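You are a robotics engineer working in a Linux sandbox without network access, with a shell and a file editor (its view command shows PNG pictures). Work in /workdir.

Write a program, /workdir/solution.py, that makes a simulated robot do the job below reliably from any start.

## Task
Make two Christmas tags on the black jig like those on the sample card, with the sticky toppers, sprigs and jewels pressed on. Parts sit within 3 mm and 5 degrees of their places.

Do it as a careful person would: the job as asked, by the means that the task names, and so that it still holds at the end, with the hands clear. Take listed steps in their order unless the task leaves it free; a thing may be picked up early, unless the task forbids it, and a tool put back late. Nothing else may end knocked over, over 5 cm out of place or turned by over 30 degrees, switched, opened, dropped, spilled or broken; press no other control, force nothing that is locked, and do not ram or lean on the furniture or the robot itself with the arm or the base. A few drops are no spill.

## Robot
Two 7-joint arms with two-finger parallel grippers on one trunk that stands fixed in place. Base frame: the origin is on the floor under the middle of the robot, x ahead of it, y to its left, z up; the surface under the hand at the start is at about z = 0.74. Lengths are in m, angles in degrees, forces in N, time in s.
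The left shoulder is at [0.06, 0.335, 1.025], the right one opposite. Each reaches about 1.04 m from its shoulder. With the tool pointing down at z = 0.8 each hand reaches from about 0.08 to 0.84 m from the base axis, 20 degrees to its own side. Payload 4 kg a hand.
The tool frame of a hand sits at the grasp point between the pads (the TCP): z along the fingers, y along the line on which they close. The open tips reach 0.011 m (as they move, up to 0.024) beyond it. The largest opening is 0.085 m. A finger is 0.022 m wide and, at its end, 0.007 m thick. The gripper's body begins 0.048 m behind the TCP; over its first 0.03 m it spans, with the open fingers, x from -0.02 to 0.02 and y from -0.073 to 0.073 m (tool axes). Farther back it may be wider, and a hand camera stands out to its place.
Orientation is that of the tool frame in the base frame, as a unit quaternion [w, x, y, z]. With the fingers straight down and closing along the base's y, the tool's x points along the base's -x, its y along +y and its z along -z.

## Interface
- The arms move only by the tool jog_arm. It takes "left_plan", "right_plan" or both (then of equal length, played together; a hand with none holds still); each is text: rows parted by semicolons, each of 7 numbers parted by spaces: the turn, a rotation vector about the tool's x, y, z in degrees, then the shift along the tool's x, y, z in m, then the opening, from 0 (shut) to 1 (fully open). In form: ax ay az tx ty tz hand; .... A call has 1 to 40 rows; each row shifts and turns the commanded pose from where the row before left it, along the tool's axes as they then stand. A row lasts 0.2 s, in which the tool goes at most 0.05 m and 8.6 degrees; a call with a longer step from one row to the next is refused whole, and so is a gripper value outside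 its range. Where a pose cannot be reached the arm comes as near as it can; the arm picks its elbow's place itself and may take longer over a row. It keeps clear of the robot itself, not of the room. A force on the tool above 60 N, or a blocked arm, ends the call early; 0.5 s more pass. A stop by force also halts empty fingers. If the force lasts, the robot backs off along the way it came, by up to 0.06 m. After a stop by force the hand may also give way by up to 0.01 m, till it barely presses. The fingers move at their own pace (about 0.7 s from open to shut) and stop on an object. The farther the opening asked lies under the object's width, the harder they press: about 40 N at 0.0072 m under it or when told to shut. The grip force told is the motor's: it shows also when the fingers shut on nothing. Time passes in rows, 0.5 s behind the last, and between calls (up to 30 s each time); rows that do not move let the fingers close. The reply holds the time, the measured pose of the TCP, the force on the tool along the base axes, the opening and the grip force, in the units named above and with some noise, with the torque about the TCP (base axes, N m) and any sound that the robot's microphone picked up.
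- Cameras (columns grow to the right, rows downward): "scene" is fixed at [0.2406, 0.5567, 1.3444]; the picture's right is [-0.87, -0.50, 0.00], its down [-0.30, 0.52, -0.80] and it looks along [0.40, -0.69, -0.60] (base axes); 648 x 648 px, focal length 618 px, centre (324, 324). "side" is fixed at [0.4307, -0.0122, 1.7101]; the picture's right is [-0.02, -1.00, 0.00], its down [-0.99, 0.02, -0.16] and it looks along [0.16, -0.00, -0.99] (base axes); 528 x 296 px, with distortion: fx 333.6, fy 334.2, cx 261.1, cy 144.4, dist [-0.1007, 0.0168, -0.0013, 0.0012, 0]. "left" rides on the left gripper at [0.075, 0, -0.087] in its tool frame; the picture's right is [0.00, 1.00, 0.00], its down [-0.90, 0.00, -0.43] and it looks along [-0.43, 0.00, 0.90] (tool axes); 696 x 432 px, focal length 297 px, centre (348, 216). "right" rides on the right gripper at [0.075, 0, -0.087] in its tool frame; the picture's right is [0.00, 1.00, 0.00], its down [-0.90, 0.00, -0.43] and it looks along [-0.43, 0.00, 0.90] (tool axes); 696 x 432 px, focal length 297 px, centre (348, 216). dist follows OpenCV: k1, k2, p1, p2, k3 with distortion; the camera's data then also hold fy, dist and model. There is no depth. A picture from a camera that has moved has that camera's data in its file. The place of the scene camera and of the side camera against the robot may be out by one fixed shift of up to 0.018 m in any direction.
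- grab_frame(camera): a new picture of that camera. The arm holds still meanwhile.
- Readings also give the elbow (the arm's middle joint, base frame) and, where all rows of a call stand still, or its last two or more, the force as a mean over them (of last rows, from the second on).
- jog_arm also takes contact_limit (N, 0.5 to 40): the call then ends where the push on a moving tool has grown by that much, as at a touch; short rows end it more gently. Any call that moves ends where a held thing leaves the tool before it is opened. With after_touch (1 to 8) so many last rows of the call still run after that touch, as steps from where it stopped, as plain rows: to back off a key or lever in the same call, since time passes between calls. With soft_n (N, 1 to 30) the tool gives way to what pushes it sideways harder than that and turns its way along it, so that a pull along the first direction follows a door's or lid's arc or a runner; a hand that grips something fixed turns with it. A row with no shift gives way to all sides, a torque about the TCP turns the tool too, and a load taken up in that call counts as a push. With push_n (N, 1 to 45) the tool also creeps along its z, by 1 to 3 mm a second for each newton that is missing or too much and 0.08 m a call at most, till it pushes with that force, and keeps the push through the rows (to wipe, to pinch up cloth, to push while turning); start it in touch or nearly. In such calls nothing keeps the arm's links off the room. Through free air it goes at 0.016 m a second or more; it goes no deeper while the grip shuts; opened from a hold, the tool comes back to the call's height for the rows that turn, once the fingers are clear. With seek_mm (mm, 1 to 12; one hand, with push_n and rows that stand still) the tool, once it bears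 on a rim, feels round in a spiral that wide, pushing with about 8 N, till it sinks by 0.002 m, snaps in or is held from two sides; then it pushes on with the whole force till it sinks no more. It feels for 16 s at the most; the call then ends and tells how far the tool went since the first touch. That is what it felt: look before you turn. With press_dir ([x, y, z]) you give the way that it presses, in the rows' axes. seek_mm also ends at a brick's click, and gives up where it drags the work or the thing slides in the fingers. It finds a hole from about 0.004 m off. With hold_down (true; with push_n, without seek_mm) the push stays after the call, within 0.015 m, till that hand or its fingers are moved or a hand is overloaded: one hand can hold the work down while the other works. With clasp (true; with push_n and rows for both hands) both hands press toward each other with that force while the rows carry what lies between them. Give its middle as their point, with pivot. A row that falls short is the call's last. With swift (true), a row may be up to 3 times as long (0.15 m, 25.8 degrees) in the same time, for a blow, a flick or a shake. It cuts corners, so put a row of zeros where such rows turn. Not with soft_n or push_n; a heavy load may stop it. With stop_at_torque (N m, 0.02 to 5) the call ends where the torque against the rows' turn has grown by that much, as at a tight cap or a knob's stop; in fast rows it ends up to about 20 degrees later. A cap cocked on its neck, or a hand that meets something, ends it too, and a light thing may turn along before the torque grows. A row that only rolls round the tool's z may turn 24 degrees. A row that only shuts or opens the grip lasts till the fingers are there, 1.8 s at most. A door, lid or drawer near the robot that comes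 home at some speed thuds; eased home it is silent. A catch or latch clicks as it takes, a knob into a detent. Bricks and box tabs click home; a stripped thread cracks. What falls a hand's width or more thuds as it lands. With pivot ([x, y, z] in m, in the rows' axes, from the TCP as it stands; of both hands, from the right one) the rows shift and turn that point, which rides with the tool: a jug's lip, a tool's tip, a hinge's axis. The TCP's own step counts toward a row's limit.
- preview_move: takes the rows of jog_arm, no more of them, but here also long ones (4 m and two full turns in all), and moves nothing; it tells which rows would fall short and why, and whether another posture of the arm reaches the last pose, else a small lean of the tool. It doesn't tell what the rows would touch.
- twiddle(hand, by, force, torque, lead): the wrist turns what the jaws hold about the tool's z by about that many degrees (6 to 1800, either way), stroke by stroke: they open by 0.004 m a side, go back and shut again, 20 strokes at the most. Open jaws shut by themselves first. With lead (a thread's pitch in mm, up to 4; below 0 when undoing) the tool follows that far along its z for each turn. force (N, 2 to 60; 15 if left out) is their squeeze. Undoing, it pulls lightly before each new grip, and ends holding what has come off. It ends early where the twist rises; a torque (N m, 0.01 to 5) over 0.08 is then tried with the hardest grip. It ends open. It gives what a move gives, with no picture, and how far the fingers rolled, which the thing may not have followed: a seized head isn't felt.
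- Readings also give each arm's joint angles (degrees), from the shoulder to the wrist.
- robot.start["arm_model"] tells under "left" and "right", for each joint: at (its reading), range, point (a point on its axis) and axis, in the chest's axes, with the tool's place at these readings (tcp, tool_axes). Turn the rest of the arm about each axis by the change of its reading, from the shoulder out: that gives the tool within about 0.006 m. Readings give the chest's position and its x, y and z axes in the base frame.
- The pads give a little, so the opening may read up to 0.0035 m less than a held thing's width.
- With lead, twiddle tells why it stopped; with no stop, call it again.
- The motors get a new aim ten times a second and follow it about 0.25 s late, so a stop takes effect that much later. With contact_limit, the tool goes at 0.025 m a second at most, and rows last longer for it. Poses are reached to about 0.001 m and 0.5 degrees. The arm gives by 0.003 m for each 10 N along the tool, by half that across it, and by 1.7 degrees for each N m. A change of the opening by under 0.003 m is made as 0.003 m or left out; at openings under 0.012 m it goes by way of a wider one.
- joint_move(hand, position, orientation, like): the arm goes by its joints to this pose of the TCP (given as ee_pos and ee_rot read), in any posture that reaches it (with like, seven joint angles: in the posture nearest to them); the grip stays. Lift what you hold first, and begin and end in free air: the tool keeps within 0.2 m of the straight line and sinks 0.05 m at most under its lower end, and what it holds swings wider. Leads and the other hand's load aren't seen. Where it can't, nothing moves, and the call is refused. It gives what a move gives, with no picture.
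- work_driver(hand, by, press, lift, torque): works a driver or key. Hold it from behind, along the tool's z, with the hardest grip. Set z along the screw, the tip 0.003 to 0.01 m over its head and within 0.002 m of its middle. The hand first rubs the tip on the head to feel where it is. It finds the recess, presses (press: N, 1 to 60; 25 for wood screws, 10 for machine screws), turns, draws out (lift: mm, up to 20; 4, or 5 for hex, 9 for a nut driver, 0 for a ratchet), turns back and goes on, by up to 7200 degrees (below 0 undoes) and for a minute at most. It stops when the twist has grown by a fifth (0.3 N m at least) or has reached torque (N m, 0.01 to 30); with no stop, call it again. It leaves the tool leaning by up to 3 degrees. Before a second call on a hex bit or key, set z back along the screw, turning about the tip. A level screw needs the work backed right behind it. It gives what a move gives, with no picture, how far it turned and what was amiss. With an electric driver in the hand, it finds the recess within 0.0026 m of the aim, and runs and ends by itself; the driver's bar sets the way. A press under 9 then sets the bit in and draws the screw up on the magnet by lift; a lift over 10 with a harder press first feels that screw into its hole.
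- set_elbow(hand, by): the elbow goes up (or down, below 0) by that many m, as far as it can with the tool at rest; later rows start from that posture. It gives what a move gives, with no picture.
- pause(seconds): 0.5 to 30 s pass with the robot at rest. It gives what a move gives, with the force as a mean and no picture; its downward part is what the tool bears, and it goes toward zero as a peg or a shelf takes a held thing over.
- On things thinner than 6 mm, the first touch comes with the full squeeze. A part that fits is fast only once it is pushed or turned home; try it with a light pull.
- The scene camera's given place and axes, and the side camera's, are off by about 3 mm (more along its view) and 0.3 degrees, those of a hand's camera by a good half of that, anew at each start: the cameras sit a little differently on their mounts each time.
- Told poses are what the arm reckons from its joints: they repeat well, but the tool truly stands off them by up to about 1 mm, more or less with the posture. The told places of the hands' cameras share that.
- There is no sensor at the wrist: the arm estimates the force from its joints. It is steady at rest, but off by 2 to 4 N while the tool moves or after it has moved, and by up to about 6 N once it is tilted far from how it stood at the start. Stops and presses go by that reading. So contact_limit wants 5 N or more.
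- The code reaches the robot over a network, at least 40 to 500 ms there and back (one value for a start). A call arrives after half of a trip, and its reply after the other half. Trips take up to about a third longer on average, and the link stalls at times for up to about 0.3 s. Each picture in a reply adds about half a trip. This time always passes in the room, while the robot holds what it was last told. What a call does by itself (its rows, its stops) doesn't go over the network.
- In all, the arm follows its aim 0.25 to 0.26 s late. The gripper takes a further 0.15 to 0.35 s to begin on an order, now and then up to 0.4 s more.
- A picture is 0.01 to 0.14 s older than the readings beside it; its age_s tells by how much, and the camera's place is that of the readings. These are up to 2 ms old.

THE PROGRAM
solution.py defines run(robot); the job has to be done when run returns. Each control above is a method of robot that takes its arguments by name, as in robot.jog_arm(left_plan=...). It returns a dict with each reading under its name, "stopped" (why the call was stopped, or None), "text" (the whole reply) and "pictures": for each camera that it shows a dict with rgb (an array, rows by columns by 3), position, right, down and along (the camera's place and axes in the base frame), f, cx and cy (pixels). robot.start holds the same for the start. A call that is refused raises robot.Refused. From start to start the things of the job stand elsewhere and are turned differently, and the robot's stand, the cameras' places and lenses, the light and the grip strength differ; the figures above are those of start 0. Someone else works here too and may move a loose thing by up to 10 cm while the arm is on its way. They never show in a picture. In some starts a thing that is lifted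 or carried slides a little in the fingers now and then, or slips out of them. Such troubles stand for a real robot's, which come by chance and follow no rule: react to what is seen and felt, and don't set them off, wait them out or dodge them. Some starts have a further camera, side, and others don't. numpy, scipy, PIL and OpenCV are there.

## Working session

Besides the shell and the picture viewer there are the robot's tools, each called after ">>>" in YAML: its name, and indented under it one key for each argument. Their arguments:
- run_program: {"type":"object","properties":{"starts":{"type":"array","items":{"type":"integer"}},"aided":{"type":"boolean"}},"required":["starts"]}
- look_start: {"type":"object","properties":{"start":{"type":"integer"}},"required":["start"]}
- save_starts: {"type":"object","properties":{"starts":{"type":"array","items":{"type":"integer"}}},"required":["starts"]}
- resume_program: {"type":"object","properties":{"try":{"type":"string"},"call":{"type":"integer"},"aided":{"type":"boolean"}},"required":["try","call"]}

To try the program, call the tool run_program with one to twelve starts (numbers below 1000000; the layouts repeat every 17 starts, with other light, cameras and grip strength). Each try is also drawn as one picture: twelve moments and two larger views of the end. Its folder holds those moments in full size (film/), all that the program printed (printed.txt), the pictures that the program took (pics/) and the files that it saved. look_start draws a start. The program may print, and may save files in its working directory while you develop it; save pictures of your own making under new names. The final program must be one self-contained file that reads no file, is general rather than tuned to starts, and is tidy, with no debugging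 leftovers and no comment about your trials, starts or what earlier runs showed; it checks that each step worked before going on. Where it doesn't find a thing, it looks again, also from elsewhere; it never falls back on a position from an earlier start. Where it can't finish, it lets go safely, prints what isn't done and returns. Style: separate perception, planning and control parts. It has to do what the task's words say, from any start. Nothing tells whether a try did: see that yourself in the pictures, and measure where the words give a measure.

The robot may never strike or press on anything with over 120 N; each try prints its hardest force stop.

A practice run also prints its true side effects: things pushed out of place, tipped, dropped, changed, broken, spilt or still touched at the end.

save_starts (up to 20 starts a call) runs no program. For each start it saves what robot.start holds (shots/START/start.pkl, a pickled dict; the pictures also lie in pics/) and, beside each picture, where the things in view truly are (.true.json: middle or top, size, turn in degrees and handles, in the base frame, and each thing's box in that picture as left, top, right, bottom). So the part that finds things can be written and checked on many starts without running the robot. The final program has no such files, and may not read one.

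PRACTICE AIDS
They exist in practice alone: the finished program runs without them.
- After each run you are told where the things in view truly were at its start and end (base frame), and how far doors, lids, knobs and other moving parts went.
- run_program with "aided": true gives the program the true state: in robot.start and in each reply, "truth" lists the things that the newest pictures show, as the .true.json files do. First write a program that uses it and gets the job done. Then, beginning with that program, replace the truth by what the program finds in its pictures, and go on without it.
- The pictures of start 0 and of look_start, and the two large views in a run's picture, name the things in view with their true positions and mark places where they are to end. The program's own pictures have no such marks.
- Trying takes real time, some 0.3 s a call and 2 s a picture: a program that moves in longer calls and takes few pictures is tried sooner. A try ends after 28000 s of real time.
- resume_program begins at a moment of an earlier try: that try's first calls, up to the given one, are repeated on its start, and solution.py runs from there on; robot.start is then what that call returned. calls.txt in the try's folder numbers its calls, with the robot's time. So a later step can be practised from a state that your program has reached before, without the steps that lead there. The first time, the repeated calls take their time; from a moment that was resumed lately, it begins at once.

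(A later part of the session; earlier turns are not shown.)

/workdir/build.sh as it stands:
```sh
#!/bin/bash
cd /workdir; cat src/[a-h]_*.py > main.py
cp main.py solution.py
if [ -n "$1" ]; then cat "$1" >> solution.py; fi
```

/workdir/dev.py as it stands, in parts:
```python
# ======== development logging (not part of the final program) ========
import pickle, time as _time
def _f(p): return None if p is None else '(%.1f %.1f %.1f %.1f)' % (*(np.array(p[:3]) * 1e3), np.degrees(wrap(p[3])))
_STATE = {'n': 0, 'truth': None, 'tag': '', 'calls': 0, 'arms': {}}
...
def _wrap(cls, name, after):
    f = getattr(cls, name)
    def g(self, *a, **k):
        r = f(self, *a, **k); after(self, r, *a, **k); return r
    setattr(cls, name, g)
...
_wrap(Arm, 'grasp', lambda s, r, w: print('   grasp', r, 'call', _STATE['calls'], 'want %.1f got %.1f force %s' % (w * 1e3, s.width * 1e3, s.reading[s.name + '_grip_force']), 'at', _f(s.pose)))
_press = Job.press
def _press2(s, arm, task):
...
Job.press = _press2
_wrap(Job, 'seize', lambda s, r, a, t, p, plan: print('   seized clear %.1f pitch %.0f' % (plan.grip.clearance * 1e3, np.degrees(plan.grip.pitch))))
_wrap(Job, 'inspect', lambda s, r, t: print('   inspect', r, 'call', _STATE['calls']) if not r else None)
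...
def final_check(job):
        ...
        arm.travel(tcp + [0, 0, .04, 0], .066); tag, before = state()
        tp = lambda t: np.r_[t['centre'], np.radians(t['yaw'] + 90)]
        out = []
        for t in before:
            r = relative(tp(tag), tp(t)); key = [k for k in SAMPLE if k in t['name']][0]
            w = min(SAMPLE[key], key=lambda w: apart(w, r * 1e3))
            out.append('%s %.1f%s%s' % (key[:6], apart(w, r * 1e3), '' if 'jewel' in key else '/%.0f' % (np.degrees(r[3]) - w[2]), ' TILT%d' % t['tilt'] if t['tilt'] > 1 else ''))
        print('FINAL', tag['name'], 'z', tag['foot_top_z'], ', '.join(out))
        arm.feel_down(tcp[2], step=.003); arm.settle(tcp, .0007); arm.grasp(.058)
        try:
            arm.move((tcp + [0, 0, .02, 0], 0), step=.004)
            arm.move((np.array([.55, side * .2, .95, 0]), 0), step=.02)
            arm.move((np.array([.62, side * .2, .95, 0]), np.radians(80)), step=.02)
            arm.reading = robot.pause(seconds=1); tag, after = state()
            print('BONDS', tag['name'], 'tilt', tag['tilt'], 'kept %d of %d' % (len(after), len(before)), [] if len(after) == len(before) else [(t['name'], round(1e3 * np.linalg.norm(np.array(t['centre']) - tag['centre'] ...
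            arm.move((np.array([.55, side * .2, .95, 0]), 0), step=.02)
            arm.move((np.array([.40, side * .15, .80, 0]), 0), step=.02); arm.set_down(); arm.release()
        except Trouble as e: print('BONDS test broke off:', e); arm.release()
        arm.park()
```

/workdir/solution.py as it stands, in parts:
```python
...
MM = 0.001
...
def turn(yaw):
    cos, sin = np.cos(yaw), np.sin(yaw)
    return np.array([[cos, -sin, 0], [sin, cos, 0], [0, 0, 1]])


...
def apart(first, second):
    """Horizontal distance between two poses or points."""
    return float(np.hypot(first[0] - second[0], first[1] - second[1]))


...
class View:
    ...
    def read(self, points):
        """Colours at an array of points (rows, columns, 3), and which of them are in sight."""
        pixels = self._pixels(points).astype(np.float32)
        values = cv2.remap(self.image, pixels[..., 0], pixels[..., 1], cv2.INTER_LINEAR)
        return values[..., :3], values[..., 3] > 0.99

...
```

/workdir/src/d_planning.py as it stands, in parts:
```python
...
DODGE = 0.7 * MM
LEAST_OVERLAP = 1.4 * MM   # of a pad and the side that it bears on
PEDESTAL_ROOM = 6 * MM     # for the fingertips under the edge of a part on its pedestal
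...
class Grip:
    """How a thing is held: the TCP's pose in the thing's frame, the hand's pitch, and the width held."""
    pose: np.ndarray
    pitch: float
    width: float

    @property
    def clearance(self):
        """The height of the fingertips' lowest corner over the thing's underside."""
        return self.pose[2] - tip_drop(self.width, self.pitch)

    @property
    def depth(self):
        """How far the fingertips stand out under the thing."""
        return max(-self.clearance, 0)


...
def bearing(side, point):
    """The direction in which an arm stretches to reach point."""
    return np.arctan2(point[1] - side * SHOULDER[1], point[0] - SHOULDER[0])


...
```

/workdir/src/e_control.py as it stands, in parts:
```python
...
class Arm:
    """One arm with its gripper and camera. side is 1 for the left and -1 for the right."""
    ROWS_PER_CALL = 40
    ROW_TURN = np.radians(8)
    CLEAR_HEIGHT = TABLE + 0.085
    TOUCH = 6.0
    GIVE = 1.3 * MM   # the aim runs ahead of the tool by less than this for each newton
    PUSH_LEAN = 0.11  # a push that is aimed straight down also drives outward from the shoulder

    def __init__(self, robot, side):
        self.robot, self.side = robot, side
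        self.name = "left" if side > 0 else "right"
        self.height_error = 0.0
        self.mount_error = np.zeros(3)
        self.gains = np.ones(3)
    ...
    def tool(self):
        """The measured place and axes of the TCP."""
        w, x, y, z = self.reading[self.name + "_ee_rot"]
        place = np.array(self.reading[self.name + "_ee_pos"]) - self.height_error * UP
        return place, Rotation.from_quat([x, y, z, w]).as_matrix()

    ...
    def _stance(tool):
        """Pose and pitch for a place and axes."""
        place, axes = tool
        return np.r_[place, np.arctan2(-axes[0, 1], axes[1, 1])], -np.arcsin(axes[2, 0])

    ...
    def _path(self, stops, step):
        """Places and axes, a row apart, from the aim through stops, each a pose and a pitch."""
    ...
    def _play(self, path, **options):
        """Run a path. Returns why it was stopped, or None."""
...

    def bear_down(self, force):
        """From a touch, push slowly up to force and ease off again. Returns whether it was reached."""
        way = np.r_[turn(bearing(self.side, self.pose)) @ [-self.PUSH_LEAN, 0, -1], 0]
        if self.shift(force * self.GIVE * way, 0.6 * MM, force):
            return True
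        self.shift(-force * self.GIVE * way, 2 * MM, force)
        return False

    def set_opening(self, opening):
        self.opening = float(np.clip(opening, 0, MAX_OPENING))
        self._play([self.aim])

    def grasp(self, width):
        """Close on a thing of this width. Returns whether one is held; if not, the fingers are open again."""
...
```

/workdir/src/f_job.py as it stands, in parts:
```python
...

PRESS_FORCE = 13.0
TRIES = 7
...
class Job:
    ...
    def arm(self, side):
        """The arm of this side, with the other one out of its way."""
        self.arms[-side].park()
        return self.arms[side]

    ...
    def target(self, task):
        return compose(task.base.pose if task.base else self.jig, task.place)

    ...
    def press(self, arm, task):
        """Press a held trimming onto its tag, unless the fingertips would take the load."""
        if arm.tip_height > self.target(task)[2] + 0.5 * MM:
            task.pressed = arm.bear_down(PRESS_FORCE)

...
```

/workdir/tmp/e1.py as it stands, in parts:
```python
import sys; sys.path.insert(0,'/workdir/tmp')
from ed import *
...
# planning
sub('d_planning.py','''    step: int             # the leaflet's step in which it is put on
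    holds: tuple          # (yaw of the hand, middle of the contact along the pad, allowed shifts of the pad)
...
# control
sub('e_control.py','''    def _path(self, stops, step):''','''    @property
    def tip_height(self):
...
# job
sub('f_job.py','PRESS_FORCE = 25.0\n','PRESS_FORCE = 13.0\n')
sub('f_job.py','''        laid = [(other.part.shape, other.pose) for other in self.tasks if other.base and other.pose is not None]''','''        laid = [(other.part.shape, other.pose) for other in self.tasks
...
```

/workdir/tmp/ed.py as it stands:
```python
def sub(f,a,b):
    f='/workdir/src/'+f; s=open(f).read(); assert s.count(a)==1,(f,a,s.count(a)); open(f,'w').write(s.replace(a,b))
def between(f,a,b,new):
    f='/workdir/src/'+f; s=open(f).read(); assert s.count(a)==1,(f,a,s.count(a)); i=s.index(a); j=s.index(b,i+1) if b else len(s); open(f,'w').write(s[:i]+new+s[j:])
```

```bash
cd /workdir; cp -r src tmp/src_v4; cat > tmp/e2.py <<'EOF'
import sys; sys.path.insert(0,'/workdir/tmp')
from ed import *
sub('d_planning.py','LEAST_OVERLAP = 1.4 * MM ','LEAST_OVERLAP = 1.9 * MM ')
between('e_control.py','    def bear_down(self, force):','    def set_opening','''    def bear_down(self, force, ease=True):
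        """From a touch, push slowly with about this force and ease off again. Returns the force felt."""
        aim, pitch = self._stance(self.aim)
        way = np.r_[turn(bearing(self.side, aim)) @ [-self.PUSH_LEAN, 0, -1], 0]
        before = self.upward_force
        self._play(self._path(3 * [(aim + force * self.GIVE * way, pitch)], 1 * MM))
        felt = self.upward_force - before
        if ease:
            self._play(self._path([(aim, pitch)], 1 * MM))
        return felt

''')
sub('e_control.py','''    @property
    def tip_height(self):''','''    @property
    def upward_force(self):
        return self.reading[self.name + "_wrist_force"][2]

    @property
    def tip_height(self):''')
sub('e_control.py','GIVE = 1.3 * MM   # the aim runs ahead of the tool by less than this for each newton','GIVE = 0.72 * MM  # the aim runs ahead of the tool by this for each newton')
sub('f_job.py','PRESS_FORCE = 13.0','PRESS_FORCE = 5.5')
sub('f_job.py','task.pressed = arm.bear_down(PRESS_FORCE)','task.pressed = arm.bear_down(PRESS_FORCE) > 2')
s=open('/workdir/dev.py').read()
i=s.index('_press = Job.press'); j=s.index("_wrap(Job, 'seize'")
s=s[:i]+'''_VAR = {}
def _press2(s, arm, task):
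    p0, c0 = arm.pose, arm.tip_height - s.target(task)[2]; f = 0
    v = (s.tasks.index(task) + int(abs(s.robot.start['left_ee_pos'][0]) * 1e4)) % 3
    if c0 > .0005:
        task.pressed = True; _VAR[task] = v
        if v == 1: f = arm.bear_down(5.5)
        if v == 2: f = arm.bear_down(3.5, False)
    print('   press V%d' % v, task.pressed, 'f %.1f clear %.1f -> %.1f' % (f, c0 * 1e3, (arm.tip_height - s.target(task)[2]) * 1e3), 'moved', _f(arm.pose - p0), arm.reading[arm.name + '_wrist_force'])
Job.press = _press2
'''+s[j:]
s=s.replace("""arm.grasp(.058)
        try:""","""arm.grasp(.058)
        local = lambda t: (np.array(t['centre']) - arm.tool[0]) @ arm.tool[1]
        mine = [k for k in job.tasks if k.base is task and k.pose is not None]
        was = [local(min(before, key=lambda t: apart(t['centre'], k.pose))) - local(tag) for k in mine]
        try:""")
i=s.index("            print('BONDS', tag['name']"); j=s.index("\n",i)
s=s[:i]+"""            print('BONDS tilt', tag['tilt'], ', '.join('%s V%s %s' % (k.part.shape.name, _VAR.get(k), 'ok' if any(np.linalg.norm(local(t) - local(tag) - w) < .004 for t in after) else 'LOST') for k, w in zip(mine, was)))"""+s[j:]
open('/workdir/dev.py','w').write(s)
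EOF
./py tmp/e2.py; ./build.sh dev.py; ./py -c "import ast;ast.parse(open('/workdir/solution.py').read())"; grep -n "print" dev.py | wc -l
```

```text
20
```

```bash
cd /workdir; ./py - <<'EOF'
s=open('/workdir/dev.py').read()
s=s.replace("import pickle, time as _time\n","""import pickle, builtins, time as _time
def print(*a, **k):
    if 'file' in k: return builtins.print(*a, **k)
    with open('dev.txt', 'a') as o: builtins.print(*a, file=o)
    if not str(a[0]).startswith((' ', '==', 'calib', 'sample', 'jig')): builtins.print(*a)
""",1)
open('/workdir/dev.py','w').write(s)
EOF
./build.sh dev.py; cat py; grep -n "^JIG\|^SAMPLE_CARD" src/c_models.py
```

```text
#!/bin/bash
cd /workdir; PYTHONPATH=$PYTHONPATH:/workdir exec python3 "$@"
337:JIG = make_jig()
338:SAMPLE_CARD = make_sample_card()
```

>>> run_program:
  starts: [5,6,7,8,9,10]
  aided: true

```text
start 5: the program ran to its end; ended at 984 s after 498 calls; force stops 0; side effects: joy stone b is still touched; picture: runs/039_start5/film.png
truly, at the start (base frame, m): thick rainbow tag middle [0.59, 0.241, 0.763], turned -84.0 degrees; white joy topper middle [0.444, 0.192, 0.765], turned -84.0 degrees; fir sprig middle [0.632, 0.173, 0.765], turned -84.0 degrees; berry sprig middle [0.577, 0.166, 0.765], turned -84.0 degrees; silver jewel middle [0.523, 0.16, 0.765], turned -84.0 degrees; thick burgundy tag middle [0.613, -0.202, 0.763], turned -85.0 degrees; gold joy topper middle [0.461, -0.182, 0.765], turned -85.0 degrees; gold jewel middle [0.641, -0.126, 0.765], turned -85.0 degrees; gold jewel middle [0.586, -0.131, 0.765], turned -85.0 degrees; gold jewel middle [0.532, -0.136, 0.765], turned -85.0 degrees; letter s block middle [0.495, -0.29, 0.752], turned -85.0 degrees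; burgundy trimmings board middle [0.545, -0.175, 0.751], turned -85.0 degrees; letter x block middle [0.575, -0.29, 0.752], turned -93.0 degrees; letter r block middle [0.495, -0.355, 0.752], turned -88.0 degrees; red wedge middle [0.575, -0.355, 0.75], turned -90.0 degrees; letter e block middle [0.655, -0.29, 0.752], turned -95.0 degrees
truly, at the end (base frame, m): thick rainbow tag middle [0.401, 0.15, 0.754], turned -90.0 degrees; white joy topper middle [0.397, 0.15, 0.757], turned -90.0 degrees; fir sprig middle [0.43, 0.154, 0.765], turned -83.0 degrees; berry sprig middle [0.36, 0.159, 0.748], turned -89.0 degrees; silver jewel middle [0.369, 0.133, 0.75], turned 55.0 degrees; thick burgundy tag middle [0.398, -0.155, 0.752], turned -93.0 degrees; gold joy topper middle [0.393, -0.156, 0.755], turned -93.0 degrees; gold jewel middle [0.356, -0.148, 0.748], turned -91.0 degrees; gold jewel middle [0.435, -0.354, 0.977], turned -3.0 degrees; gold jewel middle [0.429, -0.143, 0.763], turned -92.0 degrees; red album page middle [0.509, 0.38, 0.757], turned -90.0 degrees; letter r block middle [0.495, -0.355, 0.752], turned -88.0 degrees; letter s block middle [0.495, -0.29, 0.752], turned -85.0 degrees; red wedge middle [0.575, -0.355, 0.75], turned -90.0 degrees; gold album cover middle [0.595, 0.38, 0.757], turned -90.0 degrees; type holder middle [0.555, -0.48, 0.748], turned -90.0 degrees
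gold jewel on the burgundy tag: it is not pressed on in its place
gold jewel on the burgundy tag: it is not in its place
gold jewel on the burgundy tag: it was not found within reach
gold jewel on the burgundy tag: it was not found within reach
Not done: gold jewel on the burgundy tag
END t 897.0 cpu 210 call 460
FINAL thick burgundy tag z [0.756, 0.758] gold j 1.3/1, gold j 2.4, gold j 35.0 TILT98, gold j 0.2
BONDS tilt 80 gold topper V2 ok, gold jewel V0 ok, gold jewel V1 ok
FINAL thick rainbow tag z [0.756, 0.758] white  1.2/0, fir sp 0.9/-1, berry 0.7/1, silver 1.6
BONDS tilt 80 berry sprig V1 ok, fir sprig V2 ok, white topper V0 ok, silver jewel V1 ok

start 6: the program ran to its end; ended at 640 s after 347 calls; force stops 0; side effects: none; picture: runs/039_start6/film.png
truly, at the start (base frame, m): thick rainbow tag middle [0.741, 0.202, 0.763], turned -93.0 degrees; white joy topper middle [0.59, 0.176, 0.765], turned -93.0 degrees; fir sprig middle [0.773, 0.129, 0.765], turned -93.0 degrees; berry sprig middle [0.718, 0.131, 0.765], turned -93.0 degrees; silver jewel middle [0.663, 0.133, 0.765], turned -93.0 degrees; thick burgundy tag middle [0.739, -0.259, 0.763], turned -88.0 degrees; gold joy topper middle [0.588, -0.233, 0.765], turned -88.0 degrees; gold jewel middle [0.771, -0.185, 0.765], turned -88.0 degrees; gold jewel middle [0.716, -0.187, 0.765], turned -88.0 degrees; gold jewel middle [0.661, -0.19, 0.765], turned -88.0 degrees; red album page middle [0.559, 0.33, 0.757], turned -90.0 degrees; gold album cover middle [0.645, 0.33, 0.757], turned -90.0 degrees; rainbow trimmings board middle [0.675, 0.172, 0.751], turned -93.0 degrees; page rest middle [0.645, 0.33, 0.748], turned -90.0 degrees; letter s block middle [0.545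, -0.34, 0.752], turned -85.0 degrees; burgundy trimmings board middle [0.673, -0.229, 0.751], turned -88.0 degrees
truly, at the end (base frame, m): thick rainbow tag middle [0.401, 0.15, 0.741], turned -90.0 degrees; white joy topper middle [0.397, 0.15, 0.745], turned -89.0 degrees; fir sprig middle [0.432, 0.154, 0.744], turned -82.0 degrees; berry sprig middle [0.359, 0.159, 0.745], turned -90.0 degrees; silver jewel middle [0.37, 0.131, 0.745], turned 18.0 degrees; thick burgundy tag middle [0.4, -0.149, 0.741], turned -90.0 degrees; gold joy topper middle [0.397, -0.149, 0.744], turned -91.0 degrees; gold jewel middle [0.432, -0.136, 0.745], turned -89.0 degrees; gold jewel middle [0.361, -0.143, 0.745], turned -89.0 degrees; gold jewel middle [0.371, -0.167, 0.745], turned -90.0 degrees; letter r block middle [0.545, -0.405, 0.752], turned -88.0 degrees; letter s block middle [0.545, -0.34, 0.752], turned -85.0 degrees; red album page middle [0.559, 0.33, 0.757], turned -90.0 degrees; red wedge middle [0.625, -0.405, 0.75], turned -90.0 degrees; letter x block middle [0.625, -0.34, 0.752], turned -93.0 degrees; gold album cover middle [0.645, 0.33, 0.757], turned -90.0 degrees
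Both tags are made.
END t 555.0 cpu 84 call 315
FINAL thick burgundy tag z [0.756, 0.758] gold j 1.2/0, gold j 1.4, gold j 1.9, gold j 0.8
BONDS tilt 80 gold topper V1 ok, gold jewel V2 ok, gold jewel V0 ok, gold jewel V1 ok
FINAL thick rainbow tag z [0.756, 0.758] white  1.6/1, fir sp 1.3/-0, berry 0.4/0, silver 1.0
BONDS tilt 80 berry sprig V0 ok, fir sprig V1 ok, white topper V2 ok, silver jewel V0 ok

start 7: the program ran to its end; ended at 636 s after 361 calls; force stops 0; side effects: none; picture: runs/039_start7/film.png
truly, at the start (base frame, m): thick rainbow tag middle [0.725, 0.205, 0.763], turned -89.0 degrees; white joy topper middle [0.575, 0.17, 0.765], turned -89.0 degrees; fir sprig middle [0.76, 0.134, 0.765], turned -89.0 degrees; berry sprig middle [0.706, 0.132, 0.765], turned -89.0 degrees; silver jewel middle [0.651, 0.131, 0.765], turned -89.0 degrees; thick burgundy tag middle [0.648, -0.244, 0.763], turned -90.0 degrees; gold joy topper middle [0.498, -0.211, 0.765], turned -90.0 degrees; gold jewel middle [0.682, -0.17, 0.765], turned -90.0 degrees; gold jewel middle [0.627, -0.171, 0.765], turned -90.0 degrees; gold jewel middle [0.572, -0.171, 0.765], turned -90.0 degrees; red album page middle [0.559, 0.33, 0.757], turned -90.0 degrees; burgundy trimmings board middle [0.583, -0.211, 0.751], turned -90.0 degrees; letter s block middle [0.545, -0.34, 0.752], turned -85.0 degrees; gold album cover middle [0.645, 0.33, 0.757], turned -90.0 degrees; page rest middle [0.645, 0.33, 0.748], turned -90.0 degrees; letter x block middle [0.625, -0.34, 0.752], turned -93.0 degrees
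truly, at the end (base frame, m): thick rainbow tag middle [0.401, 0.15, 0.741], turned -90.0 degrees; white joy topper middle [0.398, 0.15, 0.745], turned -90.0 degrees; fir sprig middle [0.431, 0.153, 0.744], turned -82.0 degrees; berry sprig middle [0.561, 0.22, 0.756], turned -97.0 degrees; silver jewel middle [0.371, 0.13, 0.745], turned 54.0 degrees; thick burgundy tag middle [0.4, -0.15, 0.748], turned -90.0 degrees; gold joy topper middle [0.396, -0.15, 0.751], turned -91.0 degrees; gold jewel middle [0.372, -0.167, 0.748], turned -89.0 degrees; gold jewel middle [0.573, -0.193, 0.757], turned -90.0 degrees; gold jewel middle [0.391, -0.127, 0.751], turned -63.0 degrees; letter r block middle [0.545, -0.405, 0.752], turned -88.0 degrees; letter s block middle [0.545, -0.34, 0.752], turned -85.0 degrees; red album page middle [0.559, 0.33, 0.757], turned -90.0 degrees; red wedge middle [0.625, -0.405, 0.75], turned -90.0 degrees; letter x block middle [0.625, -0.34, 0.752], turned -93.0 degrees; gold album cover middle [0.645, 0.33, 0.757], turned -90.0 degrees
Both tags are made.
END t 554.6 cpu 86 call 330
FINAL thick burgundy tag z [0.756, 0.758] gold j 0.4/0, gold j 1.6, gold j 1.3, gold j 1.2
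BONDS tilt 80 gold topper V2 ok, gold jewel V0 LOST, gold jewel V1 LOST, gold jewel V2 ok
FINAL thick rainbow tag z [0.756, 0.758] white  1.2/0, fir sp 1.2/-0, berry 1.5/0, silver 2.2
BONDS tilt 80 berry sprig V1 LOST, fir sprig V2 ok, white topper V0 ok, silver jewel V1 ok

start 8: the program ran to its end; ended at 591 s after 354 calls; force stops 0; side effects: none; picture: runs/039_start8/film.png
truly, at the start (base frame, m): thick rainbow tag middle [0.713, 0.131, 0.763], turned -93.0 degrees; white joy topper middle [0.562, 0.105, 0.765], turned -93.0 degrees; fir sprig middle [0.745, 0.058, 0.765], turned -93.0 degrees; berry sprig middle [0.69, 0.059, 0.765], turned -93.0 degrees; silver jewel middle [0.635, 0.062, 0.765], turned -93.0 degrees; thick burgundy tag middle [0.653, -0.301, 0.763], turned -95.0 degrees; gold joy topper middle [0.507, -0.254, 0.765], turned -95.0 degrees; gold jewel middle [0.695, -0.232, 0.765], turned -95.0 degrees; gold jewel middle [0.64, -0.227, 0.765], turned -95.0 degrees; gold jewel middle [0.586, -0.221, 0.765], turned -95.0 degrees; red album page middle [0.609, 0.28, 0.757], turned -90.0 degrees; rainbow trimmings board middle [0.647, 0.101, 0.751], turned -93.0 degrees; gold album cover middle [0.695, 0.28, 0.757], turned -90.0 degrees; page rest middle [0.695, 0.28, 0.748], turned -90.0 degrees; burgundy trimmings board middle [0.592, -0.262, 0.751], turned -95.0 degrees; letter s block middle [0.595, -0.39, 0.752], turned -85.0 degrees
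truly, at the end (base frame, m): thick rainbow tag middle [0.4, 0.151, 0.741], turned -90.0 degrees; white joy topper middle [0.396, 0.15, 0.745], turned -90.0 degrees; fir sprig middle [0.431, 0.154, 0.744], turned -83.0 degrees; berry sprig middle [0.539, 0.248, 0.743], turned -66.0 degrees; thick burgundy tag middle [0.402, -0.152, 0.741], turned -90.0 degrees; gold joy topper middle [0.379, -0.148, 0.744], turned -85.0 degrees; gold jewel middle [0.373, -0.169, 0.745], turned -90.0 degrees; gold jewel middle [0.361, -0.147, 0.745], turned -89.0 degrees; gold jewel middle [0.432, -0.138, 0.745], turned -89.0 degrees; letter s block middle [0.595, -0.39, 0.752], turned -85.0 degrees; letter r block middle [0.595, -0.455, 0.752], turned -88.0 degrees; red album page middle [0.609, 0.28, 0.757], turned -90.0 degrees; burgundy trimmings board middle [0.592, -0.262, 0.751], turned -96.0 degrees; letter x block middle [0.675, -0.39, 0.752], turned -93.0 degrees; album back middle [0.655, 0.46, 0.751], turned -90.0 degrees; red wedge middle [0.675, -0.455, 0.75], turned -90.0 degrees
Both tags are made.
END t 510.2 cpu 85 call 321
FINAL thick burgundy tag z [0.756, 0.758] gold j 0.4/0, gold j 1.0, gold j 0.1, gold j 1.2
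BONDS tilt 81 gold topper V2 LOST, gold jewel V0 ok, gold jewel V1 ok, gold jewel V2 ok
FINAL thick rainbow tag z [0.756, 0.758] white  1.0/0, fir sp 0.4/-0, berry 0.9/0, silver 0.2
BONDS tilt 80 berry sprig V1 LOST, fir sprig V2 ok, white topper V0 ok, silver jewel V1 LOST

start 9: the program ran to its end; ended at 616 s after 349 calls; force stops 0; side effects: none; picture: runs/039_start9/film.png
truly, at the start (base frame, m): thick rainbow tag middle [0.596, 0.196, 0.763], turned -86.0 degrees; white joy topper middle [0.449, 0.152, 0.765], turned -86.0 degrees; fir sprig middle [0.636, 0.127, 0.765], turned -86.0 degrees; berry sprig middle [0.582, 0.122, 0.765], turned -86.0 degrees; silver jewel middle [0.527, 0.118, 0.765], turned -86.0 degrees; thick burgundy tag middle [0.638, -0.247, 0.763], turned -82.0 degrees; gold joy topper middle [0.485, -0.234, 0.765], turned -82.0 degrees; gold jewel middle [0.663, -0.17, 0.765], turned -82.0 degrees; gold jewel middle [0.609, -0.177, 0.765], turned -82.0 degrees; gold jewel middle [0.554, -0.185, 0.765], turned -82.0 degrees; burgundy trimmings board middle [0.569, -0.223, 0.751], turned -82.0 degrees; letter s block middle [0.545, -0.34, 0.752], turned -85.0 degrees; letter x block middle [0.625, -0.34, 0.752], turned -93.0 degrees; rainbow trimmings board middle [0.534, 0.158, 0.751], turned -86.0 degrees; letter r block middle [0.545, -0.405, 0.752], turned -88.0 degrees; red album page middle [0.559, 0.33, 0.757], turned -90.0 degrees
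truly, at the end (base frame, m): thick rainbow tag middle [0.398, 0.15, 0.754], turned -89.0 degrees; white joy topper middle [0.394, 0.15, 0.756], turned -89.0 degrees; fir sprig middle [0.427, 0.153, 0.764], turned -82.0 degrees; berry sprig middle [0.357, 0.158, 0.748], turned -88.0 degrees; silver jewel middle [0.367, 0.13, 0.75], turned 56.0 degrees; thick burgundy tag middle [0.4, -0.153, 0.749], turned -90.0 degrees; gold joy topper middle [0.396, -0.153, 0.752], turned -90.0 degrees; gold jewel middle [0.37, -0.17, 0.753], turned -89.0 degrees; gold jewel middle [0.43, -0.137, 0.754], turned -89.0 degrees; gold jewel middle [0.357, -0.147, 0.749], turned -90.0 degrees; letter r block middle [0.545, -0.405, 0.752], turned -88.0 degrees; letter s block middle [0.545, -0.34, 0.752], turned -85.0 degrees; red album page middle [0.559, 0.33, 0.757], turned -90.0 degrees; letter x block middle [0.625, -0.34, 0.752], turned -93.0 degrees; gold album cover middle [0.645, 0.33, 0.757], turned -90.0 degrees; burgundy trimmings board middle [0.569, -0.222, 0.751], turned -82.0 degrees
Both tags are made.
END t 538.2 cpu 93 call 318
FINAL thick burgundy tag z [0.756, 0.758] gold j 1.8/1, gold j 0.8, gold j 0.2, gold j 1.6
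BONDS tilt 80 gold topper V2 ok, gold jewel V0 ok, gold jewel V1 ok, gold jewel V2 ok
FINAL thick rainbow tag z [0.756, 0.758] white  0.2/1, fir sp 1.2/-0, berry 1.2/1, silver 2.3
BONDS tilt 81 berry sprig V1 ok, fir sprig V2 ok, white topper V0 ok, silver jewel V1 ok

start 10: the program ran to its end; ended at 703 s after 377 calls; force stops 0; side effects: none; picture: runs/039_start10/film.png
truly, at the start (base frame, m): thick rainbow tag middle [0.74, 0.29, 0.763], turned -90.0 degrees; white joy topper middle [0.589, 0.258, 0.765], turned -90.0 degrees; fir sprig middle [0.774, 0.218, 0.765], turned -90.0 degrees; berry sprig middle [0.719, 0.217, 0.765], turned -90.0 degrees; silver jewel middle [0.664, 0.217, 0.765], turned -90.0 degrees; thick burgundy tag middle [0.713, -0.172, 0.763], turned -99.0 degrees; gold joy topper middle [0.57, -0.117, 0.765], turned -99.0 degrees; gold jewel middle [0.759, -0.105, 0.765], turned -99.0 degrees; gold jewel middle [0.705, -0.097, 0.765], turned -99.0 degrees; gold jewel middle [0.65, -0.089, 0.765], turned -99.0 degrees; rainbow trimmings board middle [0.674, 0.257, 0.751], turned -90.0 degrees; red album page middle [0.559, 0.43, 0.757], turned -90.0 degrees; gold album cover middle [0.645, 0.43, 0.757], turned -90.0 degrees; letter s block middle [0.545, -0.24, 0.752], turned -85.0 degrees; page rest middle [0.645, 0.43, 0.748], turned -90.0 degrees; letter r block middle [0.545, -0.305, 0.752], turned -88.0 degrees
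truly, at the end (base frame, m): thick rainbow tag middle [0.402, 0.151, 0.741], turned -89.0 degrees; white joy topper middle [0.399, 0.152, 0.745], turned -89.0 degrees; fir sprig middle [0.433, 0.156, 0.744], turned -82.0 degrees; berry sprig middle [0.361, 0.16, 0.744], turned -90.0 degrees; silver jewel middle [0.371, 0.132, 0.745], turned 19.0 degrees; thick burgundy tag middle [0.402, -0.15, 0.741], turned -90.0 degrees; gold joy topper middle [0.381, -0.148, 0.744], turned -88.0 degrees; gold jewel middle [0.362, -0.145, 0.745], turned -88.0 degrees; red album page middle [0.559, 0.43, 0.757], turned -90.0 degrees; letter r block middle [0.545, -0.305, 0.752], turned -88.0 degrees; letter s block middle [0.545, -0.24, 0.752], turned -85.0 degrees; type holder middle [0.605, -0.43, 0.748], turned -90.0 degrees; red wedge middle [0.625, -0.305, 0.75], turned -90.0 degrees; page rest middle [0.645, 0.43, 0.748], turned -90.0 degrees; letter x block middle [0.625, -0.24, 0.752], turned -93.0 degrees; rainbow trimmings board middle [0.675, 0.257, 0.751], turned -90.0 degrees
Both tags are made.
END t 615.6 cpu 89 call 343
FINAL thick burgundy tag z [0.756, 0.758] gold j 1.3/0, gold j 2.2, gold j 1.3, gold j 1.1
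BONDS tilt 80 gold topper V0 LOST, gold jewel V1 ok, gold jewel V2 ok, gold jewel V0 ok
FINAL thick rainbow tag z [0.756, 0.758] white  1.2/0, fir sp 0.9/-0, berry 0.9/0, silver 1.0
BONDS tilt 80 berry sprig V2 ok, fir sprig V0 ok, white topper V1 ok, silver jewel V2 ok
```

```bash
cd /workdir; for s in 5 6 7 8 9 10; do echo "-- $s"; grep -h -E "^==|press V" runs/039_start$s/dev.txt | awk '/^==/{n=$2" "$3; next}{print n":", $0}' | cut -c1-130; done
```

```text
-- 5
gold topper:    press V2 True f 3.4 clear 1.8 -> 1.7 moved (0.1 0.0 -0.1 0.0) [-2.2, 0.9, 2.6]
berry sprig:    press V1 True f 7.6 clear 1.2 -> 1.2 moved (0.2 -0.1 0.0 0.2) [0.9, 0.8, 2.7]
fir sprig:    press V2 True f 3.3 clear 1.0 -> 1.0 moved (0.1 0.0 0.0 -0.0) [1.9, 1.3, 5.1]
white topper:    press V0 True f 0.0 clear 2.0 -> 2.0 moved (0.0 0.0 0.0 0.0) [0.5, 1.1, 2.1]
gold jewel:    press V0 False f 0.0 clear 0.1 -> 0.1 moved (0.0 0.0 0.0 0.0) [1.9, 0.5, -1.1]
gold jewel:    press V0 False f 0.0 clear 0.1 -> 0.1 moved (0.0 0.0 0.0 0.0) [0.1, 0.7, -0.2]
gold jewel:    press V0 True f 0.0 clear 1.1 -> 1.1 moved (0.0 0.0 0.0 0.0) [0.2, 1.5, -1.6]
gold jewel:    press V1 True f 5.8 clear 0.8 -> 0.8 moved (-0.5 0.1 0.0 0.0) [-1.4, -0.3, -1.4]
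gold jewel:    press V2 False f 0.0 clear 0.1 -> 0.1 moved (0.0 0.0 0.0 0.0) [-0.1, 1.1, 0.3]
silver jewel:    press V1 True f 5.6 clear 0.6 -> 0.6 moved (-0.1 -0.1 0.0 -0.0) [0.2, 0.4, 2.2]
-- 6
gold topper:    press V1 True f 5.9 clear 1.4 -> 1.5 moved (-0.4 -0.2 0.1 -0.0) [-0.1, -1.2, 2.1]
berry sprig:    press V0 True f 0.0 clear 1.0 -> 1.0 moved (0.0 0.0 0.0 0.0) [-2.5, -0.8, 1.4]
fir sprig:    press V1 True f 5.1 clear 1.2 -> 1.1 moved (0.0 -0.1 -0.1 0.0) [-0.1, -1.1, 0.8]
white topper:    press V2 True f 3.0 clear 0.9 -> 1.0 moved (-0.3 0.1 0.0 0.0) [-0.9, -0.3, 3.2]
gold jewel:    press V2 True f 2.8 clear 1.7 -> 1.6 moved (-0.4 -0.1 0.0 0.0) [-1.2, -0.9, 2.8]
gold jewel:    press V0 True f 0.0 clear 0.7 -> 0.7 moved (0.0 0.0 0.0 0.0) [-1.2, -0.5, 1.4]
gold jewel:    press V1 True f 6.2 clear 1.2 -> 1.2 moved (0.1 0.1 0.0 0.0) [-2.1, -2.1, 0.6]
silver jewel:    press V0 True f 0.0 clear 1.4 -> 1.4 moved (0.0 0.0 0.0 0.0) [-1.0, -1.7, 0.9]
-- 7
gold topper:    press V2 True f 2.9 clear 1.4 -> 1.3 moved (0.1 0.1 -0.1 0.1) [-0.1, 0.8, 3.7]
berry sprig:    press V1 True f 5.7 clear 1.0 -> 1.0 moved (0.1 0.8 0.0 -0.0) [0.0, 1.0, 1.4]
fir sprig:    press V2 True f 1.4 clear 1.4 -> 1.4 moved (-0.2 0.0 0.0 -0.1) [-0.9, 0.3, 3.4]
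white topper:    press V0 True f 0.0 clear 0.6 -> 0.6 moved (0.0 0.0 0.0 0.0) [-0.1, 1.1, 1.3]
gold jewel:    press V0 True f 0.0 clear 0.8 -> 0.8 moved (0.0 0.0 0.0 0.0) [-1.6, -1.5, -0.5]
gold jewel:    press V1 False f 0.0 clear 0.4 -> 0.4 moved (0.0 0.0 0.0 0.0) [-0.6, 0.4, -0.4]
gold jewel:    press V1 True f 4.7 clear 0.6 -> 0.3 moved (-0.1 -0.2 -0.3 0.0) [-1.3, 0.3, 2.0]
gold jewel:    press V2 True f 3.5 clear 1.0 -> 0.9 moved (0.1 0.1 0.0 -0.0) [-2.9, -0.1, 5.0]
silver jewel:    press V1 True f 5.7 clear 1.1 -> 1.1 moved (-0.1 0.4 0.0 0.0) [-0.1, 0.5, 2.7]
-- 8
gold topper:    press V2 True f 2.6 clear 1.2 -> 1.4 moved (0.2 0.0 0.2 0.1) [1.2, -0.4, 3.9]
berry sprig:    press V1 True f 4.5 clear 1.3 -> 1.3 moved (-0.5 0.0 0.0 0.0) [2.0, -0.1, 0.5]
fir sprig:    press V2 True f 2.6 clear 1.1 -> 1.1 moved (0.0 0.0 0.0 0.0) [1.6, 0.6, 5.5]
white topper:    press V0 True f 0.0 clear 0.9 -> 0.9 moved (0.0 0.0 0.0 0.0) [0.3, 2.3, 0.6]
gold jewel:    press V0 False f 0.0 clear 0.2 -> 0.2 moved (0.0 0.0 0.0 0.0) [2.4, 2.0, 0.0]
gold jewel:    press V0 True f 0.0 clear 1.0 -> 1.0 moved (0.0 0.0 0.0 0.0) [0.2, 0.4, 0.9]
gold jewel:    press V1 True f 5.7 clear 1.0 -> 1.0 moved (-0.1 -0.3 0.0 0.0) [1.8, -0.6, 0.8]
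gold jewel:    press V2 True f 3.2 clear 0.7 -> 0.6 moved (0.0 0.0 -0.1 0.0) [-2.1, -1.5, 3.5]
silver jewel:    press V1 True f 4.8 clear 0.8 -> 0.7 moved (0.1 -0.2 -0.1 -0.0) [1.7, 1.4, 1.1]
-- 9
gold topper:    press V2 True f 2.6 clear 1.2 -> 1.2 moved (0.1 0.1 0.0 0.0) [2.7, 0.6, 2.1]
berry sprig:    press V1 True f 5.8 clear 1.2 -> 1.2 moved (0.1 -0.1 0.0 0.0) [0.1, -0.3, 2.8]
fir sprig:    press V2 True f 2.1 clear 1.0 -> 0.9 moved (0.0 0.0 -0.1 -0.1) [-1.2, -1.0, 3.1]
white topper:    press V0 True f 0.0 clear 1.3 -> 1.3 moved (0.0 0.0 0.0 0.0) [-1.9, 0.1, 2.3]
gold jewel:    press V0 True f 0.0 clear 1.1 -> 1.1 moved (0.0 0.0 0.0 0.0) [0.2, 1.0, 0.2]
gold jewel:    press V1 False f 0.0 clear -0.0 -> -0.0 moved (0.0 0.0 0.0 0.0) [0.6, 1.6, 1.6]
gold jewel:    press V1 True f 7.5 clear 0.8 -> 0.6 moved (0.0 0.0 -0.1 -0.0) [0.7, 0.9, -0.3]
gold jewel:    press V2 True f 2.9 clear 1.6 -> 1.3 moved (-0.5 0.2 -0.3 0.0) [-0.7, -0.4, 3.5]
silver jewel:    press V1 True f 4.8 clear 1.4 -> 1.4 moved (-0.1 0.2 0.0 -0.0) [-0.5, 0.0, 0.9]
-- 10
gold topper:    press V0 True f 0.0 clear 0.8 -> 0.8 moved (0.0 0.0 0.0 0.0) [-1.1, 1.1, 2.6]
berry sprig:    press V2 True f 3.5 clear 0.8 -> 0.7 moved (0.2 -0.1 -0.1 0.0) [-0.3, 0.6, 4.9]
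fir sprig:    press V0 True f 0.0 clear 1.7 -> 1.7 moved (0.0 0.0 0.0 0.0) [-0.2, -1.2, 1.9]
white topper:    press V1 True f 6.2 clear 1.1 -> 1.2 moved (0.0 0.0 0.1 -0.1) [-0.4, -0.3, 3.7]
gold jewel:    press V1 False f 0.0 clear 0.4 -> 0.4 moved (0.0 0.0 0.0 0.0) [-1.8, -1.5, 0.7]
gold jewel:    press V1 True f 4.8 clear 1.1 -> 0.8 moved (-0.5 0.8 -0.3 0.0) [0.9, 1.7, 0.4]
gold jewel:    press V2 True f 2.2 clear 1.1 -> 1.0 moved (0.0 0.0 -0.1 0.1) [0.0, 1.6, 2.8]
gold jewel:    press V0 True f 0.0 clear 0.6 -> 0.6 moved (0.0 0.0 0.0 0.0) [-1.8, 1.6, 1.4]
silver jewel:    press V2 False f 0.0 clear 0.4 -> 0.4 moved (0.0 0.0 0.0 0.0) [0.1, -0.1, 2.0]
silver jewel:    press V2 True f 3.6 clear 1.1 -> 1.0 moved (-0.1 0.2 -0.1 0.0) [1.0, -0.3, 4.6]
```

```bash
cd /workdir; grep -n -B32 -A6 "not pressed on" runs/039_start5/dev.txt | cut -c1-190
```

```text
65-      track v42 fir sprig rel (-0.0 0.3 0.0 -1.1) abs (555.8 71.5 758.0 7.2) q 0.92 TRUE 556 71 z758 yaw 7 tilt 0
66-== white topper on the rainbow tag try 1 (520.8 68.0 758.0 0.1) t 325.6 cpu 49 call 178
67-      tri (443.2 192.8 761.9 5.9) q ['0.81', '0.70']
68-   approach v45 (443.7 192.3 762.0 5.8) -> (443.2 192.8 762.0 5.8) grip (10.0 -4.1 23.5 0.0) pitch 0 spin 0 off 0.0 gap 3.5 TRUE 444 192 z762 yaw 6 tilt 0
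69-   grasp True call 194 want 40.1 got 40.5 force 18.3 at (453.3 190.5 786.3 6.2)
70-   seized clear 1.9 pitch 0
71-      held v46 slide (-0.1 0.5 0.0 0.2) abs (520.5 68.4 768.1 0.5) q 0.52 TRUE 521 68 z768 yaw 0 tilt 0
72-      touch (to 776.3) (530.4 63.4 782.5 0.2) [0.5, 1.1, 2.1]
73-      held v47 slide (0.4 0.5 0.0 -0.2) abs (521.0 67.2 758.2 -0.4) q 0.53 TRUE 522 67 z758 yaw 0 tilt 0
74-   press V0 True f 0.0 clear 2.0 -> 2.0 moved (0.0 0.0 0.0 0.0) [0.5, 1.1, 2.1]
75-      track v48 rainbow tag rel (0.0 -0.7 0.0 0.0) abs (524.7 67.9 756.0 0.1) q 0.98 freez 1.0 TRUE 525 67 z756 yaw 0 tilt 0
76-      track v48 white topper rel (0.4 -0.4 0.0 -0.3) abs (520.9 67.4 758.0 -0.3) q 0.91 TRUE 522 67 z758 yaw 0 tilt 0
77-== gold jewel on the burgundy tag try 1 (484.9 -12.1 758.0 0.3) t 371.4 cpu 55 call 211
78-      tri (642.9 -125.2 758.8 4.0) q ['0.77', '0.70']
79-   approach v51 (640.7 -126.0 762.0 4.0) -> (642.9 -125.2 758.8 4.0) grip (-2.0 -0.3 25.3 9.0) pitch 0 spin 0 off 0.0 gap 3.5 TRUE 641 -126 z762 yaw 5 tilt 0
80-   grasp True call 228 want 11.9 got 11.6 force 16.0 at (641.0 -125.6 783.9 13.4)
81-   seized clear 0.9 pitch 0
82-      held v52 slide (0.0 -0.3 0.0 0.0) abs (484.6 -11.7 768.7 0.4) q 0.76 TRUE 483 -12 z772 yaw -2 tilt 1
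83-      touch (to 777.1) (482.7 -12.7 782.3 9.8) [1.9, 0.5, -1.1]
84-      held v53 slide (0.5 0.5 0.0 0.0) abs (485.1 -11.8 757.2 0.4) q 0.71 TRUE 483 -13 z761 yaw -3 tilt 0
85-   press V0 False f 0.0 clear 0.1 -> 0.1 moved (0.0 0.0 0.0 0.0) [1.9, 0.5, -1.1]
86-      track v54 burgundy tag rel (1.3 -0.4 0.0 0.2) abs (526.0 -17.8 756.0 0.3) q 0.91 freez 0.0 TRUE 526 -18 z756 yaw 0 tilt 0
87-      track v54 gold jewel rel (-1.6 -0.4 0.0 0.0) abs (483.3 -12.3 758.0 0.3) q 0.83 TRUE 483 -13 z758 yaw 2 tilt 0
88-      track v55 burgundy tag rel (1.2 -0.5 0.0 0.1) abs (525.9 -17.8 756.0 0.2) q 0.94 freez -0.5 TRUE 526 -18 z756 yaw 0 tilt 0
89-      track v55 gold jewel rel (-1.8 -1.2 0.0 0.0) abs (482.9 -13.2 758.0 0.2) q 0.97 TRUE 483 -13 z758 yaw 2 tilt 0
90-   grasp True call 256 want 11.9 got 11.6 force 19.8 at (483.5 -13.2 782.3 18.4)
91-   seized clear 0.1 pitch 0
92-   press V0 False f 0.0 clear 0.1 -> 0.1 moved (0.0 0.0 0.0 0.0) [0.1, 0.7, -0.2]
93-      track v56 burgundy tag rel (0.7 -1.3 0.0 0.3) abs (525.4 -18.6 756.0 0.3) q 0.92 freez -0.8 TRUE 525 -18 z756 yaw 0 tilt 0
94-      track v56 gold jewel rel (-1.5 -0.4 0.0 0.0) abs (482.7 -13.2 758.0 0.3) q 0.92 TRUE 482 -13 z758 yaw 2 tilt 0
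95-      track v57 burgundy tag rel (0.8 -1.0 0.0 0.0) abs (525.5 -18.4 756.0 0.0) q 0.92 freez -1.0 TRUE 525 -18 z756 yaw 0 tilt 0
96-      track v57 gold jewel rel (-2.0 -1.6 0.0 0.0) abs (482.4 -13.9 758.0 0.0) q 0.91 TRUE 482 -13 z758 yaw 2 tilt 0
97:gold jewel on the burgundy tag: it is not pressed on in its place
98-== gold jewel on the burgundy tag try 2 (484.4 -12.4 758.0 0.0) t 456.0 cpu 65 call 262
99-      track v58 burgundy tag rel (0.4 -1.4 0.0 0.0) abs (525.1 -18.8 756.0 0.0) q 0.92 freez -0.5 TRUE 525 -18 z756 yaw 0 tilt 0
100-      track v58 gold jewel rel (-1.5 -0.4 0.0 0.0) abs (482.5 -13.2 758.0 0.0) q 0.72 TRUE 482 -13 z758 yaw 2 tilt 0
101-      track v59 burgundy tag rel (0.7 -0.8 0.0 -0.1) abs (525.4 -18.2 756.0 -0.0) q 0.94 freez -1.3 TRUE 525 -18 z756 yaw 0 tilt 0
102-      track v59 gold jewel rel (-2.0 -1.6 0.0 0.0) abs (482.2 -13.7 758.0 -0.0) q 0.94 TRUE 482 -13 z758 yaw 2 tilt 0
103-      touch (to 777.3) (481.9 -12.7 782.1 17.8) [-0.5, 0.3, -0.5]
```

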